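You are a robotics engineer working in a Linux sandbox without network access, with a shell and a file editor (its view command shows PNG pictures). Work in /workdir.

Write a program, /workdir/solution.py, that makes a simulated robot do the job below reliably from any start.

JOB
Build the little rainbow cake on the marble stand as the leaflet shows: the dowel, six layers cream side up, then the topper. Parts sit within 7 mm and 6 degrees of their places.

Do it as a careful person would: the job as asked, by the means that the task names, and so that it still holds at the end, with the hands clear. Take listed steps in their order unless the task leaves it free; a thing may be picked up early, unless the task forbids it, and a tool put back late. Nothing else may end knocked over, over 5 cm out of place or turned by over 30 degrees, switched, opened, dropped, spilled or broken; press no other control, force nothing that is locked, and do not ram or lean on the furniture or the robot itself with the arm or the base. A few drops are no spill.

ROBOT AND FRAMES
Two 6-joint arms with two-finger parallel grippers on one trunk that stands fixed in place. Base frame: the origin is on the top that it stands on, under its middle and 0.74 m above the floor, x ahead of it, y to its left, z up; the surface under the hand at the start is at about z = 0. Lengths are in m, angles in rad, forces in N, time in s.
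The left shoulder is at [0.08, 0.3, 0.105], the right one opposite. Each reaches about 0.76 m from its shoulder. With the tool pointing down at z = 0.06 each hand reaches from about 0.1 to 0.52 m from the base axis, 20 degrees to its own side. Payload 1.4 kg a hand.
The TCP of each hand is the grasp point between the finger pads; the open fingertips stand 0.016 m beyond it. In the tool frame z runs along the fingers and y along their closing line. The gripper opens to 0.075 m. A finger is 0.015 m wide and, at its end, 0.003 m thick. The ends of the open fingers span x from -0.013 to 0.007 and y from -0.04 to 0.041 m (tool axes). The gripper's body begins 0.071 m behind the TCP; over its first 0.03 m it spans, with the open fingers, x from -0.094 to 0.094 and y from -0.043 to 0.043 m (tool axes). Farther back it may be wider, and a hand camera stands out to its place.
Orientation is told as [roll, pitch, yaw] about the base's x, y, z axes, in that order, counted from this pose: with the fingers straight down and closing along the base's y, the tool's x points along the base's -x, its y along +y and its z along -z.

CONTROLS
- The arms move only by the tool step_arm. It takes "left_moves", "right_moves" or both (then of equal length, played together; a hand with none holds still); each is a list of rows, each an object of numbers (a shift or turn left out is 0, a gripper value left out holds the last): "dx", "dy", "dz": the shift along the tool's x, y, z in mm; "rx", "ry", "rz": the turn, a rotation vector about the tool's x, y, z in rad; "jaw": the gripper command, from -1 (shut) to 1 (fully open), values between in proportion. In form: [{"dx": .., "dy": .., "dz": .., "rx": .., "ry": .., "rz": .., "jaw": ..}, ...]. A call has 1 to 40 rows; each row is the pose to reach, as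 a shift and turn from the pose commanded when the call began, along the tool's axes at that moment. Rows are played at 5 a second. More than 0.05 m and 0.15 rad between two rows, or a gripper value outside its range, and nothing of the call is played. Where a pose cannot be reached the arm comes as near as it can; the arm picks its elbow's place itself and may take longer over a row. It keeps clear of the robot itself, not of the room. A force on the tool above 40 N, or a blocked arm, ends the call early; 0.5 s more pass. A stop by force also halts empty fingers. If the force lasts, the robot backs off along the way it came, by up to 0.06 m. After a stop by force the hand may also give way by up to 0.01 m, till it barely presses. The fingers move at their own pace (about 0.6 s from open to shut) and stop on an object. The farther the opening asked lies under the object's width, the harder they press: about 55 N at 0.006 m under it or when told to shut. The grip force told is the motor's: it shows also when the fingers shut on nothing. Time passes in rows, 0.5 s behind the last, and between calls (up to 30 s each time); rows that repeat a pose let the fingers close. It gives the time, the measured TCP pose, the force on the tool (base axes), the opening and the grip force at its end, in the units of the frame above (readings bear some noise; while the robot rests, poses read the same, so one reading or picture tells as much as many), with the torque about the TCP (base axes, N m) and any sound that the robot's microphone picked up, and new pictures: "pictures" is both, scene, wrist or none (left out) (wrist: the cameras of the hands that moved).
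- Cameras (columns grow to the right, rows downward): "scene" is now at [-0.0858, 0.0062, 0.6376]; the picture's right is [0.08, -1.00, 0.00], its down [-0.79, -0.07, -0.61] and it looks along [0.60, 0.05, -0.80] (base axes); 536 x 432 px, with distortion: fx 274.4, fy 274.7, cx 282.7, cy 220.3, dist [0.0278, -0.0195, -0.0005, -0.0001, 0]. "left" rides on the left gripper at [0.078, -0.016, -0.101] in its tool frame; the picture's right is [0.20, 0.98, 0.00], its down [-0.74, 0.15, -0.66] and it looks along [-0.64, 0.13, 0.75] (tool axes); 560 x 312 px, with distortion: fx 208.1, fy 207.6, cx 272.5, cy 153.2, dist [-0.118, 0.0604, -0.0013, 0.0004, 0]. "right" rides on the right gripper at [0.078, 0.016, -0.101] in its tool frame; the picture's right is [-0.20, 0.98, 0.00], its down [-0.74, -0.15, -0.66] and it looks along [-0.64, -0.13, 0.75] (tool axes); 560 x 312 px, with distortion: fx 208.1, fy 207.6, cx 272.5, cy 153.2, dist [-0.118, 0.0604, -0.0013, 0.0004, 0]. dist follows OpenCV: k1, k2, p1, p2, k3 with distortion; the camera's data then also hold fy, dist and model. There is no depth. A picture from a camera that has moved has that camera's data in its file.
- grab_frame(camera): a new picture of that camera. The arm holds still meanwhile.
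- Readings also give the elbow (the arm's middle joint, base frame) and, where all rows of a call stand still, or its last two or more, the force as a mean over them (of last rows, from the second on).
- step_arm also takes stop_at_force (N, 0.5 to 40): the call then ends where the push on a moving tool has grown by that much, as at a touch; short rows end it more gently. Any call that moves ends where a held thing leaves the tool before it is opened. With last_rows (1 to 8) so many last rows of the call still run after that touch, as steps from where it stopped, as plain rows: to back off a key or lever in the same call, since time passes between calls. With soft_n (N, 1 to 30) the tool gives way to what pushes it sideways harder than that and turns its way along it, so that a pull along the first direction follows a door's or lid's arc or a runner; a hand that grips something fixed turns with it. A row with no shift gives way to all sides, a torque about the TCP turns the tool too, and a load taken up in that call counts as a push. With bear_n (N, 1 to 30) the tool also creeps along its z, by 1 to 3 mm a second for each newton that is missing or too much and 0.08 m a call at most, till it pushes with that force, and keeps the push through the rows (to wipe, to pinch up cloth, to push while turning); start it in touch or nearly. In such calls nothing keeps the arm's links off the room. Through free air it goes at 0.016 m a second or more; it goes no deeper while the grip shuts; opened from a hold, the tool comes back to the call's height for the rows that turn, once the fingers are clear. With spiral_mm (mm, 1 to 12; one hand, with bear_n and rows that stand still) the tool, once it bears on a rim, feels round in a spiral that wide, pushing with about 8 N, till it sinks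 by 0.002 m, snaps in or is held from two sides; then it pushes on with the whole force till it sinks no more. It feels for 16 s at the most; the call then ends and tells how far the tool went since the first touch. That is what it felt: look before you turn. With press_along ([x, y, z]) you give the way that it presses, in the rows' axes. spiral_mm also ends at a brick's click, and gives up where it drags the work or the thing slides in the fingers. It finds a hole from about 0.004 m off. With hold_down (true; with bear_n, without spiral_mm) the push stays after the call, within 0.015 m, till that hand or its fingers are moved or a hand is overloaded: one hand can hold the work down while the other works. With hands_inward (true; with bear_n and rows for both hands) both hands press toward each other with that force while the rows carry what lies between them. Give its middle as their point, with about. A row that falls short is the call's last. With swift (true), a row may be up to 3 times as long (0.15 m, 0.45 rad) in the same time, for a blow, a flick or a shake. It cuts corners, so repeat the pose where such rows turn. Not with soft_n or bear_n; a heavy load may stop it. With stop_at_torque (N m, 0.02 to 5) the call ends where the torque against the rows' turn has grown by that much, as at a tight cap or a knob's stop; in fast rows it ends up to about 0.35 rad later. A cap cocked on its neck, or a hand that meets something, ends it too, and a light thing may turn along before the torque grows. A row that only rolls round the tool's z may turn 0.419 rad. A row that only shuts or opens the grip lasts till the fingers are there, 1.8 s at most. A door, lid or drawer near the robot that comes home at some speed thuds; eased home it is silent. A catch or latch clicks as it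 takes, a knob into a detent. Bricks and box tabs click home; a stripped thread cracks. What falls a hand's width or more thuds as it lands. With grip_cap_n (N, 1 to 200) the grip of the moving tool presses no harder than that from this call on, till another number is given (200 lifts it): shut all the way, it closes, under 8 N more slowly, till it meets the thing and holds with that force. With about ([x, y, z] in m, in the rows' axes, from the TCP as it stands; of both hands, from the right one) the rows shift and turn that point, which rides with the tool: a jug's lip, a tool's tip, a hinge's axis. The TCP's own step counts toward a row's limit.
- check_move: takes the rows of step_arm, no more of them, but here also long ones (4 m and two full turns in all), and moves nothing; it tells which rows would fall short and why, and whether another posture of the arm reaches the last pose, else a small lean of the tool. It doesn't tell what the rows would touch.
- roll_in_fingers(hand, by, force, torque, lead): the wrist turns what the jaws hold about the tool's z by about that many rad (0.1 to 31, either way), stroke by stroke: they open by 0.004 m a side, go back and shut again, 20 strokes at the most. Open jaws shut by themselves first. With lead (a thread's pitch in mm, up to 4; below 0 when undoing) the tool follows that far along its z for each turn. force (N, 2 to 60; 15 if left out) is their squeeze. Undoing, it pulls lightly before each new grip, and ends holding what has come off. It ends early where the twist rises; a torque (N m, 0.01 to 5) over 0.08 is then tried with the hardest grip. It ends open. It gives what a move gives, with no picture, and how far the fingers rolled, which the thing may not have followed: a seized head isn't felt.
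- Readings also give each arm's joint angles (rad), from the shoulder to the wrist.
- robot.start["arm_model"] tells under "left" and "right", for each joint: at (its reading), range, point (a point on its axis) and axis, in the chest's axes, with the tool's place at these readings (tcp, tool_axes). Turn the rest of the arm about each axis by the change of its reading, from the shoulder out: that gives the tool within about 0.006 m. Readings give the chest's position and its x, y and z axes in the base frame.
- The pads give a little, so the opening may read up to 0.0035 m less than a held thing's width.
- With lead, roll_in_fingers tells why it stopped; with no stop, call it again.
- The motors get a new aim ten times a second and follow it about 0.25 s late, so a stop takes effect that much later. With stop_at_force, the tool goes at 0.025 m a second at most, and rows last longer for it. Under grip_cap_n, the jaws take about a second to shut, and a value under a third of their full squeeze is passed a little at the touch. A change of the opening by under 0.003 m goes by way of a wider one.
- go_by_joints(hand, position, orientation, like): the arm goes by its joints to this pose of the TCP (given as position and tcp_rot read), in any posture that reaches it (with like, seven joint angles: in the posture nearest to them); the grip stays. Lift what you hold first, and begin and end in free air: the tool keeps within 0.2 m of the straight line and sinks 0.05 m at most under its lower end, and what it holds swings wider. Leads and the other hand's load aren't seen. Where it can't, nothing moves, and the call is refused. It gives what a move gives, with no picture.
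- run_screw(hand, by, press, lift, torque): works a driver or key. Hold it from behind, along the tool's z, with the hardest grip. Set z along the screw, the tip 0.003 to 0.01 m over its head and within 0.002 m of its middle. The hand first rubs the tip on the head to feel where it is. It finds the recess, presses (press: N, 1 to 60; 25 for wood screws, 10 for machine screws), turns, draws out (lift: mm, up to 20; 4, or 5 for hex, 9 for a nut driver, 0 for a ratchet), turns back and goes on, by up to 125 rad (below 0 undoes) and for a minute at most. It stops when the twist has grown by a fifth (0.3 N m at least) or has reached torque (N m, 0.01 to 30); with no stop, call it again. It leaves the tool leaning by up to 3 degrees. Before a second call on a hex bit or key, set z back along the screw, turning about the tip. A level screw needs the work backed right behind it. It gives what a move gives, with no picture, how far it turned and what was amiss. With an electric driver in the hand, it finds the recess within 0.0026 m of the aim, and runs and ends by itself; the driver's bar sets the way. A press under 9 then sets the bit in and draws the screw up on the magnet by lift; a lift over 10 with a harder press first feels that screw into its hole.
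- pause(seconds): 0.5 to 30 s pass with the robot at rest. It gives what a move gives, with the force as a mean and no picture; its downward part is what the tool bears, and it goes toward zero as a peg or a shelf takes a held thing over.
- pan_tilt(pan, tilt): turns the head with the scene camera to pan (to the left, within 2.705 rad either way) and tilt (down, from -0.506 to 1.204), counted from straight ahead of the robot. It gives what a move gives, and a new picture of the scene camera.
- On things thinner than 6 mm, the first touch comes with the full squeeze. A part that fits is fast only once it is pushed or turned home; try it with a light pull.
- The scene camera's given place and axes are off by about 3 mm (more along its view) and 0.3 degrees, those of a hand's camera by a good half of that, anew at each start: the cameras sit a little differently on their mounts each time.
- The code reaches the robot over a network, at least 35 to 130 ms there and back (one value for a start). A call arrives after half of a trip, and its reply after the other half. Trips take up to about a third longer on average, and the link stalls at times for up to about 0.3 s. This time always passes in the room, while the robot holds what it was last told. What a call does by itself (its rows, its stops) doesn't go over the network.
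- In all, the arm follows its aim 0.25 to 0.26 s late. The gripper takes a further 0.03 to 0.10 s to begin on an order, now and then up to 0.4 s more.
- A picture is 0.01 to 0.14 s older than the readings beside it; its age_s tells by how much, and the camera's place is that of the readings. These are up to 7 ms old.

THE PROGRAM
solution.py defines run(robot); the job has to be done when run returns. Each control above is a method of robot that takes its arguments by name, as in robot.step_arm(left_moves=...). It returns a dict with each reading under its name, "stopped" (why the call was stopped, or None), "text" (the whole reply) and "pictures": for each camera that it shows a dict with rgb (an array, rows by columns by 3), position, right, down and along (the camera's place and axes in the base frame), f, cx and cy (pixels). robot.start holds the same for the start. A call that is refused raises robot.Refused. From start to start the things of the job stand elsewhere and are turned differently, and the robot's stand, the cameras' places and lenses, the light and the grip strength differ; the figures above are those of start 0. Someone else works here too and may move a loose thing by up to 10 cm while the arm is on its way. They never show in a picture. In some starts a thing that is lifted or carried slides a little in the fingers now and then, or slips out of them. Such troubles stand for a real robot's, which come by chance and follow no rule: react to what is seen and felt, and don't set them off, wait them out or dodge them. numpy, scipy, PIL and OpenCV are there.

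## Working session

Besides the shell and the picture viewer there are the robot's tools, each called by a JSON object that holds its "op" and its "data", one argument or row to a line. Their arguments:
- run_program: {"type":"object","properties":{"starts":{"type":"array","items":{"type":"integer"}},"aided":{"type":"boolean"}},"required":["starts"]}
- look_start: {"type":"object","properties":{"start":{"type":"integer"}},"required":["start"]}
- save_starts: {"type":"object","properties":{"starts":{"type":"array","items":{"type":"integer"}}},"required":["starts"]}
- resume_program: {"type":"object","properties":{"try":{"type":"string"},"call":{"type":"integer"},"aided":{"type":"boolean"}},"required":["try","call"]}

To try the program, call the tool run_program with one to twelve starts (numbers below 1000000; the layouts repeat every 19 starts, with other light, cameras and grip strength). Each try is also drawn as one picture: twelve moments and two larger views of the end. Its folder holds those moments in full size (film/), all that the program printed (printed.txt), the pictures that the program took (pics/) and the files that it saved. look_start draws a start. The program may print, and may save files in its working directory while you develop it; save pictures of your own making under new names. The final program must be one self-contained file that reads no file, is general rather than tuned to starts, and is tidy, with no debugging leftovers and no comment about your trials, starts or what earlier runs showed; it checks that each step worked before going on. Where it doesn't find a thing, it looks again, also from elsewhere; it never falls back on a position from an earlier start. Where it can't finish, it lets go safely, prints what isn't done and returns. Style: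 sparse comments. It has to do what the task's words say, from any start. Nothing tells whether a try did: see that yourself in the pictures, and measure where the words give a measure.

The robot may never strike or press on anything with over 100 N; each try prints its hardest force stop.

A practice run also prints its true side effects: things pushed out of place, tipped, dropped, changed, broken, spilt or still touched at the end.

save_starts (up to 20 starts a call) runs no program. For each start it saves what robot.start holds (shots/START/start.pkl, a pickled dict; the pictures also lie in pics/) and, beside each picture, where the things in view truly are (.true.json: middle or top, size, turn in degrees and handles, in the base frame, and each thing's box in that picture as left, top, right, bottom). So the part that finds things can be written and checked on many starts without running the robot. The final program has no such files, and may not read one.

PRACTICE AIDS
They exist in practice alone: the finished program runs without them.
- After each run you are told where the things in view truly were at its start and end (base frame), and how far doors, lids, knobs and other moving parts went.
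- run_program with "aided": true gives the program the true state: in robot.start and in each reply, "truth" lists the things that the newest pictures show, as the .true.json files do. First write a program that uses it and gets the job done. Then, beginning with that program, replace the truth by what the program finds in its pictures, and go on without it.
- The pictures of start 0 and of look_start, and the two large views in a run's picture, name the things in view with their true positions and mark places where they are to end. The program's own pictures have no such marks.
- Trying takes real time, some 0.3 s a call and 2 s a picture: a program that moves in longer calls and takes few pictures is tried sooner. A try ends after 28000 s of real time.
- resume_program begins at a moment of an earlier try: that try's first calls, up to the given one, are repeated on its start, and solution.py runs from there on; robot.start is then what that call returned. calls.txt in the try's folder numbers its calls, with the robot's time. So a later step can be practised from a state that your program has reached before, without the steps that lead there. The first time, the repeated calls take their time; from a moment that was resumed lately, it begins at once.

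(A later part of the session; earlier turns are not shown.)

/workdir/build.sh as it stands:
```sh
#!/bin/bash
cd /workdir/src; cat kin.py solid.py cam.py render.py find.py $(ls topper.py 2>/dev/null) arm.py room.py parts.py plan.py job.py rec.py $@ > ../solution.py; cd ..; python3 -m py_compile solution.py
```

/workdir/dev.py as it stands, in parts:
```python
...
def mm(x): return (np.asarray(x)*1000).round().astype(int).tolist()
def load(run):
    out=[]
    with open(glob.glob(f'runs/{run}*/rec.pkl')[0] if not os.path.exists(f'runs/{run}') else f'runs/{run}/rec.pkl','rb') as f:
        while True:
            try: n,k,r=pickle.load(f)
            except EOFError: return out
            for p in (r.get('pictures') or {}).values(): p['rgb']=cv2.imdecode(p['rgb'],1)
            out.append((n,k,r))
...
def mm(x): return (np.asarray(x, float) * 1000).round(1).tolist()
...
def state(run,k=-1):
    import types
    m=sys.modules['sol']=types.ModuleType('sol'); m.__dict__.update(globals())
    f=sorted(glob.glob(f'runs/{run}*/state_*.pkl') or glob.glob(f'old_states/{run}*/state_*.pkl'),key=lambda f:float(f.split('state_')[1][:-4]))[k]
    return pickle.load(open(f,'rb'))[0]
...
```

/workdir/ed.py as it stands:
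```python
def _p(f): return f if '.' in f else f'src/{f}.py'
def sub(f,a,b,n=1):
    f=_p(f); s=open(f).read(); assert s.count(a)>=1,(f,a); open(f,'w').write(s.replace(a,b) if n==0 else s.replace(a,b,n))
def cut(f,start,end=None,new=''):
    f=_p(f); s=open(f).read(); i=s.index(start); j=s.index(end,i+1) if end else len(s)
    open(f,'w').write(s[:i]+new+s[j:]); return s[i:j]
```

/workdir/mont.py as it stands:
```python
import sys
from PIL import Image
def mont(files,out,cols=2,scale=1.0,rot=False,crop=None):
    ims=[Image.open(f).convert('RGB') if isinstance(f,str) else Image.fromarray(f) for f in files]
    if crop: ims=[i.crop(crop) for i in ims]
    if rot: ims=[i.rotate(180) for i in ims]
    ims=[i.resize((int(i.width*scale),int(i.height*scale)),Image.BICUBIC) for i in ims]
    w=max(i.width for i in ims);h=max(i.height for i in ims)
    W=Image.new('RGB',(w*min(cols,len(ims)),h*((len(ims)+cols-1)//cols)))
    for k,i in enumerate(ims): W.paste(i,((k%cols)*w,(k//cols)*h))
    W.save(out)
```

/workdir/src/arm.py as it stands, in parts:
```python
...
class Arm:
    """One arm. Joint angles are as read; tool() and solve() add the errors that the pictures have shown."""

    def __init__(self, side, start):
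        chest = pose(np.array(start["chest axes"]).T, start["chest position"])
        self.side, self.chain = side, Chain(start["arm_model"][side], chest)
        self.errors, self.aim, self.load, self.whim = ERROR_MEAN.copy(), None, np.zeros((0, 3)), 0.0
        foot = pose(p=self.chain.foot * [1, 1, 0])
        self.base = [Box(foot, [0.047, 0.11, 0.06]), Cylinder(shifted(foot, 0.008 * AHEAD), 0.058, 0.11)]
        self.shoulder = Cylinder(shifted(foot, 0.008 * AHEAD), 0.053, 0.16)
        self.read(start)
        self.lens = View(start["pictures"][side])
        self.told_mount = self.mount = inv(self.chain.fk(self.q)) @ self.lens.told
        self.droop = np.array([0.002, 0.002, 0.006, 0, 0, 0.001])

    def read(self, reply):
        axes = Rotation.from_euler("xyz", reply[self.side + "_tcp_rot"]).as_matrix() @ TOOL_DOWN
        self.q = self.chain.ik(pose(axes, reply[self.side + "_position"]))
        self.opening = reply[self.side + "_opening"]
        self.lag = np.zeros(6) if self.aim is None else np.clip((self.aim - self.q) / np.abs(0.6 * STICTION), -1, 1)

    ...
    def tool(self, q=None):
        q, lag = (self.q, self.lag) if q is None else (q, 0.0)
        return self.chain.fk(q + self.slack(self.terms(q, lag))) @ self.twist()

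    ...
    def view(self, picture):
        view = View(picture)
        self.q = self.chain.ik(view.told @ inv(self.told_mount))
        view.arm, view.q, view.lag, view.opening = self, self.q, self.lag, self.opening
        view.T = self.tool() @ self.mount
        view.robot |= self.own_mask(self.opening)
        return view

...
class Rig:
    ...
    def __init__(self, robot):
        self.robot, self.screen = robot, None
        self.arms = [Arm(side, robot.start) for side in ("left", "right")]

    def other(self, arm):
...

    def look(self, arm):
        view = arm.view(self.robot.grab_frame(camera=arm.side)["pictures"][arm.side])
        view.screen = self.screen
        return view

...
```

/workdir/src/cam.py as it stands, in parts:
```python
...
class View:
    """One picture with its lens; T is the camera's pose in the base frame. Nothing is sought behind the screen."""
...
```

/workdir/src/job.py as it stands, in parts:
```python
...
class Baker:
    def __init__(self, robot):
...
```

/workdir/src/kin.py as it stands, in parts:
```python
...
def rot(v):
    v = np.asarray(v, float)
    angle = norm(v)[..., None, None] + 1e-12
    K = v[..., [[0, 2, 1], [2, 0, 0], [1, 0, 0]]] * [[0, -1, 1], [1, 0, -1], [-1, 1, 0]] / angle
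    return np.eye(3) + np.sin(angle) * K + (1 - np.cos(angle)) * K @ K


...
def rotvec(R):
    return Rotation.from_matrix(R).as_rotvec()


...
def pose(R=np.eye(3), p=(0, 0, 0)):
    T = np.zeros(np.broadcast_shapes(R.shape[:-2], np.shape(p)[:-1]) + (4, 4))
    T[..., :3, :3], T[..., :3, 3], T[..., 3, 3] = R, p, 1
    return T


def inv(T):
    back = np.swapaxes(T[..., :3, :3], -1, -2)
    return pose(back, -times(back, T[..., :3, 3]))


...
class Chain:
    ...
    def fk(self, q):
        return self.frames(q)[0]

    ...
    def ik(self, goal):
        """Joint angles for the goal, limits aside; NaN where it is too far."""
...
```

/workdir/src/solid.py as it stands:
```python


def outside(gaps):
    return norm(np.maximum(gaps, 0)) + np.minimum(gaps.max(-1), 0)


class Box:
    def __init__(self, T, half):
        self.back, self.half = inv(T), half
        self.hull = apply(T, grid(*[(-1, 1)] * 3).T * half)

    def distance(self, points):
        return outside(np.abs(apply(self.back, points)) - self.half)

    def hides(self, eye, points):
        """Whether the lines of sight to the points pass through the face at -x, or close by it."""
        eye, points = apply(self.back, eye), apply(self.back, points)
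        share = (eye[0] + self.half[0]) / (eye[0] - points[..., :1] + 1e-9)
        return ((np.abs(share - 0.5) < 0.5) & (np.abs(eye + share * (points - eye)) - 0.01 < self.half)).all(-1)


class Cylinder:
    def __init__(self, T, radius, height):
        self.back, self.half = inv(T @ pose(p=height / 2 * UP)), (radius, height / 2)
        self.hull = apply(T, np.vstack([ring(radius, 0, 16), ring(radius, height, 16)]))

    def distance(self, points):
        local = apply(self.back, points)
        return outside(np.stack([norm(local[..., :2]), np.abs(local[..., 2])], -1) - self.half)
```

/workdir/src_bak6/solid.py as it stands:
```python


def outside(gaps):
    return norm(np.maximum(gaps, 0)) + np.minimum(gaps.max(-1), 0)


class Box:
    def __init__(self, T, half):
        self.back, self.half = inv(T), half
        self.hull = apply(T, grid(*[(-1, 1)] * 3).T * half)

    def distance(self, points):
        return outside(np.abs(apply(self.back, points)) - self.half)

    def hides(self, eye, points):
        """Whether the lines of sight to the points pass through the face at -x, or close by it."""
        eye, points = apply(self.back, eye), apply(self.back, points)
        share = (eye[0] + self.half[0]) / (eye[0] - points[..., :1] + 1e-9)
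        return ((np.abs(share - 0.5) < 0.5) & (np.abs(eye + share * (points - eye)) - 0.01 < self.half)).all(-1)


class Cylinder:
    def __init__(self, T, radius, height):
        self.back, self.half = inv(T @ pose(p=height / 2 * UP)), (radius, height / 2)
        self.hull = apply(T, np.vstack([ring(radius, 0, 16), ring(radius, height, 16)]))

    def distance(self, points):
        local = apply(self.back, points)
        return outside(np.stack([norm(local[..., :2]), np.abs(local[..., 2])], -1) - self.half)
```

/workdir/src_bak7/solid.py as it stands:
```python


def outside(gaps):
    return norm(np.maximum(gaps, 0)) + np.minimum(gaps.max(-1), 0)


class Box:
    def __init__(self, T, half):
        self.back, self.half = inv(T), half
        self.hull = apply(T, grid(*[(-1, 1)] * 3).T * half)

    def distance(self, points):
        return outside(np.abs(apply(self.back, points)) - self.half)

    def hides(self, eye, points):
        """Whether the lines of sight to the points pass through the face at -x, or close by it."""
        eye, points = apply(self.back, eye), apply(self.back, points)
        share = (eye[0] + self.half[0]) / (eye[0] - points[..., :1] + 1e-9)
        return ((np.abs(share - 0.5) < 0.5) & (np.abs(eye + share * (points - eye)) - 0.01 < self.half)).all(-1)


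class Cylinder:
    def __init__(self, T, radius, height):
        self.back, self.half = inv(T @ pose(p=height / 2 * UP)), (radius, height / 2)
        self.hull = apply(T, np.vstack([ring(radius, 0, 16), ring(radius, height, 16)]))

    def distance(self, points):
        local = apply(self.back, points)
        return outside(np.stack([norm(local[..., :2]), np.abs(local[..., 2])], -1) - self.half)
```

```bash
cd /workdir && cat > t94.py <<'E'
from dev import *
run=sys.argv[1]; side=sys.argv[2]; lo,hi=int(sys.argv[3]),int(sys.argv[4])
b=state(run,int(sys.argv[5])); R=load(run); a=b.arms[side=='right']
aim=None
for n,(name,k,r) in enumerate(R):
    if name=='go_by_joints' and k['hand']==side: aim=np.delete(k['like'],2)
    if name=='step_arm' and side+'_moves' in k:
        row=k[side+'_moves'][-1]
        T=a.chain.fk(aim)@pose(rot([row['rx'],row['ry'],row['rz']]),np.array([row['dx'],row['dy'],row['dz']])/1000)
        aim=a.chain.ik(T); a.aim=aim; a.read(r)
        if lo<=n<=hi: print(n,'aim tool',mm(a.tool(aim)[:3,3]),'tool',mm(a.tool()[:3,3]),'lag',((aim-a.q)*1000).round(1))
    if name=='grab_frame' and k['camera']==side and lo<=n<=hi:
        a.view(r['pictures'][side]); print(n,'                  pic        ',mm(a.tool()[:3,3]),'lag',((aim-a.q)*1000).round(1))
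print(a.errors[:24].reshape(4,6), a.droop)
E
python3 t94.py 034_start120 right 208 234 -2
```

```text
209 aim tool [263.2, 90.9, 206.6] tool [266.7, 88.4, 199.9] lag [ 12.3 -12.8   9.5 -23.   25.3  12.7]
210                   pic         [265.4, 88.5, 200.5] lag [  7.7 -10.1   8.5 -24.   19.2   8.3]
212 aim tool [260.4, 83.8, 179.5] tool [258.2, 82.9, 176.1] lag [-3.  -1.2 -3.2 -7.3 -3.9 -0.8]
213                   pic         [256.5, 82.4, 176.4] lag [-6.4  3.1 -5.8 -9.7 -5.8 -4.1]
215 aim tool [259.5, 85.6, 179.9] tool [258.7, 85.2, 175.6] lag [-1.3 -4.6 -4.7 -1.  -2.5 -0.5]
216                   pic         [257.3, 84.9, 175.9] lag [-3.8 -1.6 -5.8 -3.8 -2.8 -3.1]
218 aim tool [259.8, 86.1, 181.3] tool [259.7, 84.7, 176.9] lag [ 0.8 -3.  -5.3 -3.4  1.6  1.9]
219                   pic         [258.1, 84.2, 177.2] lag [-3.1  0.6 -6.8 -7.  -1.9 -2.4]
221 aim tool [261.1, 85.9, 181.2] tool [258.8, 85.8, 177.6] lag [-2.2 -3.4 -2.  -5.8  2.   0.7]
222                   pic         [257.1, 85.5, 178.0] lag [-6.2  0.8 -4.5 -7.3 -0.8 -2.4]
224 aim tool [260.4, 86.3, 180.6] tool [259.1, 85.1, 176.9] lag [-0.5  0.7 -9.   0.1  2.8  3.2]
225                   pic         [257.2, 84.7, 177.4] lag [ -5.3   4.8 -10.6  -3.2  -1.5  -1.4]
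227 aim tool [260.2, 86.4, 180.7] tool [258.8, 85.7, 177.6] lag [-0.2 -1.9 -1.8 -6.7  4.3  0.7]
228                   pic         [257.1, 85.3, 177.8] lag [-3.9  2.4 -5.  -7.8  2.3 -2.3]
230 aim tool [261.1, 86.0, 180.4] tool [259.6, 86.3, 176.2] lag [-1.4 -6.9  0.6 -6.   2.4  0.1]
231                   pic         [257.8, 85.7, 176.7] lag [-5.8 -2.  -2.1 -9.  -2.  -4. ]
233 aim tool [262.6, 89.4, 155.1] tool [260.3, 88.5, 160.2] lag [-2.7 12.9  1.9 -8.2 -1.9  0. ]
234                   pic         [258.8, 88.2, 160.3] lag [-6.1 16.3 -0.6 -9.7 -4.1 -2.8]
[[ 0.0111 -0.0159 -0.0149 -0.0279  0.0176  0.0606]
 [ 0.0081 -0.0036  0.0031 -0.0088  0.0012  0.0093]
 [ 0.      0.0022  0.     -0.0017 -0.0004 -0.    ]
 [-0.0058 -0.0011 -0.0001 -0.0021 -0.0024 -0.0045]] [-0.0003  0.0072  0.0043  0.0019  0.     -0.0026]
```

```bash
cd /workdir && cat > t95.py <<'E'
from dev import *
for run in sys.argv[1:]:
  b=state(run,0); R=load(run)
  for a in b.arms:
    side=a.side; D=[]; W=[]
    for n,(name,k,r) in enumerate(R):
        if side+'_position' in r: a.aim=None; a.read(r); T=a.chain.fk(a.q); moved=side+'_moves' in k
        if name=='grab_frame' and k['camera']==side:
            a.view(r['pictures'][side]); U=a.chain.fk(a.q); d=inv(T)@U; D.append(np.r_[d[:3,3],rotvec(d[:3,:3]),moved]); W.append(np.r_[(U-T)[:3,3],rotvec(U[:3,:3]@T[:3,:3].T)])
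    D=np.array(D)*1000; W=np.array(W)*1000
    for m in (0,1000): k=D[:,6]==m; print(run,side,m,k.sum(),'tool',D[k,:6].mean(0).round(1),D[k,:6].std(0).round(1),'world',W[k].mean(0).round(1),W[k].std(0).round(1))
print([ (n,list(r)) for n,k,r in R if n=='grab_frame'][0])
E
python3 t95.py 034_start120 034_start113 034_start111
```

```text
034_start120 left 0 30 tool [ 0.3 -0.2 -0.4 -1.7  0.7 -0.3] [0.2 0.2 0.2 0.5 0.7 0.4] world [-0.5  0.1  0.2  1.4  0.1  1.2] [0.2 0.2 0.2 0.4 0.6 0.5]
034_start120 left 1000 29 tool [ 0.  -0.2 -0.3 -1.4  0.2 -0.5] [0.5 0.2 0.2 0.9 1.7 1.5] world [-0.2  0.   0.2  1.1 -0.4  1.2] [0.4 0.3 0.3 0.9 1.4 1.6]
034_start120 right 0 20 tool [ 0.5  1.  -0.7 -0.   0.4  0.9] [0.2 0.2 0.2 0.8 0.6 0.6] world [-1.3  0.1  0.2  0.1  0.6 -0.7] [0.2 0.2 0.2 0.6 0.6 0.8]
034_start120 right 1000 39 tool [ 0.3  1.1 -0.7 -0.1 -0.1  1. ] [0.3 0.3 0.3 1.4 1.3 2.1] world [-1.3  0.   0.3  0.5  0.4 -0.6] [0.4 0.3 0.2 1.  1.1 2.4]
034_start113 left 0 13 tool [ 0.6 -0.1  0.3  0.1  1.5  0.5] [0.2 0.2 0.1 1.  0.6 0.5] world [-0.2  0.1 -0.6  1.2  0.9 -0.4] [0.1 0.3 0.2 0.6 0.6 1. ]
034_start113 left 1000 37 tool [ 0.4  0.1  0.3 -0.1  1.   0.1] [0.2 0.2 0.2 0.8 1.4 1.2] world [-0.   0.1 -0.4  1.1  0.2 -0. ] [0.2 0.3 0.2 1.1 1.1 1.2]
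034_start113 right 0 27 tool [-0.1 -0.5  0.   3.  -1.6  0.4] [0.2 0.2 0.2 0.8 0.6 0.5] world [ 0.3 -0.4  0.1 -1.  -2.5 -2.1] [0.2 0.1 0.1 0.5 0.8 0.7]
034_start113 right 1000 18 tool [-0.2 -0.6  0.1  3.4 -2.2  0.1] [0.2 0.2 0.2 0.6 1.1 2.4] world [ 0.6 -0.3  0.1 -0.7 -3.6 -1.9] [0.2 0.2 0.2 0.7 1.2 2.2]
034_start111 left 0 18 tool [0.4 0.2 0.2 0.7 1.1 0.6] [0.2 0.2 0.1 0.8 0.6 0.5] world [ 0.1  0.3 -0.4  0.7  0.9 -0.8] [0.2 0.1 0.2 0.4 0.6 0.8]
034_start111 left 1000 22 tool [0.2 0.2 0.2 0.5 0.3 0.4] [0.6 0.2 0.2 1.1 2.8 1.6] world [ 0.2  0.2 -0.3  0.2  0.1 -0.6] [0.4 0.3 0.4 1.8 2.3 1.7]
034_start111 right 0 16 tool [-0.2 -0.3  0.3 -0.7  0.1  1. ] [0.2 0.1 0.1 1.  0.7 0.6] world [ 0.4 -0.1 -0.1  0.9  0.7 -0.3] [0.1 0.2 0.1 0.7 0.6 1. ]
034_start111 right 1000 28 tool [-0.3 -0.3  0.3 -0.5 -0.3  0.7] [0.4 0.3 0.2 1.5 1.2 2.3] world [ 0.5  0.  -0.1  0.7  0.2 -0.1] [0.4 0.3 0.3 1.  1.1 2.6]
('grab_frame', ['stopped', 'text', 'taken', 'truth', 'pictures'])
```

```bash
cd /workdir && cat > t96.py <<'E'
from dev import *
for run in sys.argv[1:]:
  b=state(run,0); R=load(run)
  a=b.arms[R[1][1]['hand']=='left']; a.aim=None
  a.read(R[0][2]); T=a.chain.fk(a.q); a.read(R[1][2]); U=a.chain.fk(a.q); d=inv(U)@T
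  print(run,a.side,mm(np.r_[d[:3,3],rotvec(d[:3,:3])]), R[0][2][a.side+'_position'],R[1][2][a.side+'_position'], R[0][2]['pictures'][a.side]['position'],R[0][2]['pictures'][a.side]['right'])
E
python3 t96.py 034_start120 034_start113 034_start111; cat src/cam.py | head -50
```

```text
034_start120 right [0.0, -0.3, -0.1, -0.0, 0.0, 0.0] [0.3975, -0.2946, 0.1254] [0.3975, -0.2943, 0.1253] [ 0.3201 -0.2805  0.2267] [0.2    0.9797 0.0094]
034_start113 right [0.1, -0.5, -0.0, 1.0, -0.0, 2.0] [0.3982, -0.2948, 0.1252] [0.3983, -0.2943, 0.1252] [ 0.3218 -0.2784  0.2265] [0.2101 0.9776 0.0096]
034_start111 right [0.1, -0.4, -0.0, -0.0, -0.0, 2.0] [0.3975, -0.295, 0.1244] [0.3976, -0.2946, 0.1244] [ 0.3213 -0.2786  0.2263] [0.2066 0.9784 0.0078]


def blur(image, sigma):
    return cv2.GaussianBlur(image, (0, 0), sigma, borderType=cv2.BORDER_REPLICATE)


def saturation(rgb):
    return (rgb.max(-1) - rgb.min(-1)) / (rgb.max(-1) + 10)


def plainness(rgb):
    return np.clip((0.36 - saturation(rgb)) / 0.14, 0, 1)


def balanced(rgb):
    """The picture with its pale, plain areas brought to one tint and brightness."""
    some, tint = blur(rgb, 1.5)[::4, ::4], [1.04, 1.0, 0.96]
    white = np.percentile(some.min(-1), 90) + 1
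    plain = some[(saturation(some) < 0.22) & (some.min(-1) > 0.6 * white)]
    cast = np.median(np.vstack([plain / plain.mean(-1, keepdims=True), [tint] * 500]), 0)
    return rgb * (tint / cast * np.clip(170 / white, 0.8, 1.4)).astype(np.float32)


class View:
    """One picture with its lens; T is the camera's pose in the base frame. Nothing is sought behind the screen."""

    def __init__(self, picture):
        self.rgb = balanced(np.asarray(picture["rgb"], np.float32))
        self.h, self.w = self.rgb.shape[:2]
        self.f = np.array([picture["f"], picture.get("fy", picture["f"])])
        self.c = np.array([picture["cx"], picture["cy"]])
        self.dist = np.array(picture.get("dist", np.zeros(5)), float)
        axes = np.array([picture["right"], picture["down"], picture["along"]]).T
        self.told = pose(Rotation.from_matrix(axes).as_matrix(), picture["position"])
        self.T, self.arm, self.screen = self.told, None, None
        self.robot = self.dark_masses()

    def dark_masses(self):
        """Mask of the robot's black parts."""
        smooth = blur(self.rgb, 0.8)
        high, low = smooth.max(-1), smooth.min(-1)
        dark = ((high < 0.5 * np.percentile(low, 90)) & (high - low < 0.2 * high + 4)).astype(np.uint8)
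        _, labels, stats, _ = cv2.connectedComponentsWithStats(cv2.morphologyEx(dark, cv2.MORPH_OPEN, np.ones((3, 3))))
        large = stats[:, cv2.CC_STAT_AREA] > 700
        large[0] = False
        return cv2.dilate(large[labels].astype(np.uint8), np.ones((5, 5))) > 0

    def pixels(self, local):
        x, y = np.moveaxis(np.clip(local[..., :2] / np.maximum(local[..., 2:], 1e-3), -3, 3), -1, 0)
        k1, k2, p1, p2, k3 = self.dist
```

```bash
cd /workdir && python3 - <<'E'
from ed import *
sub('arm','def __init__(self, side, start):','def __init__(self, side, start, picture):')
sub('arm','self.lens = View(start["pictures"][side])','self.lens = View(picture)')
sub('arm','''        self.arms = [Arm(side, robot.start) for side in ("left", "right")]
''','''        at_rest = {**robot.start, **robot.pause(seconds=1.0)}
        self.arms = [Arm(side, at_rest, self.picture(side)) for side in ("left", "right")]
''')
sub('arm','''    def look(self, arm):
        view = arm.view(self.robot.grab_frame(camera=arm.side)["pictures"][arm.side])
''','''    def picture(self, camera):
        return self.robot.grab_frame(camera=camera)["pictures"][camera]

    def look(self, arm):
        view = arm.view(self.picture(arm.side))
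''')
E
./build.sh
```

```text
(no output)
```

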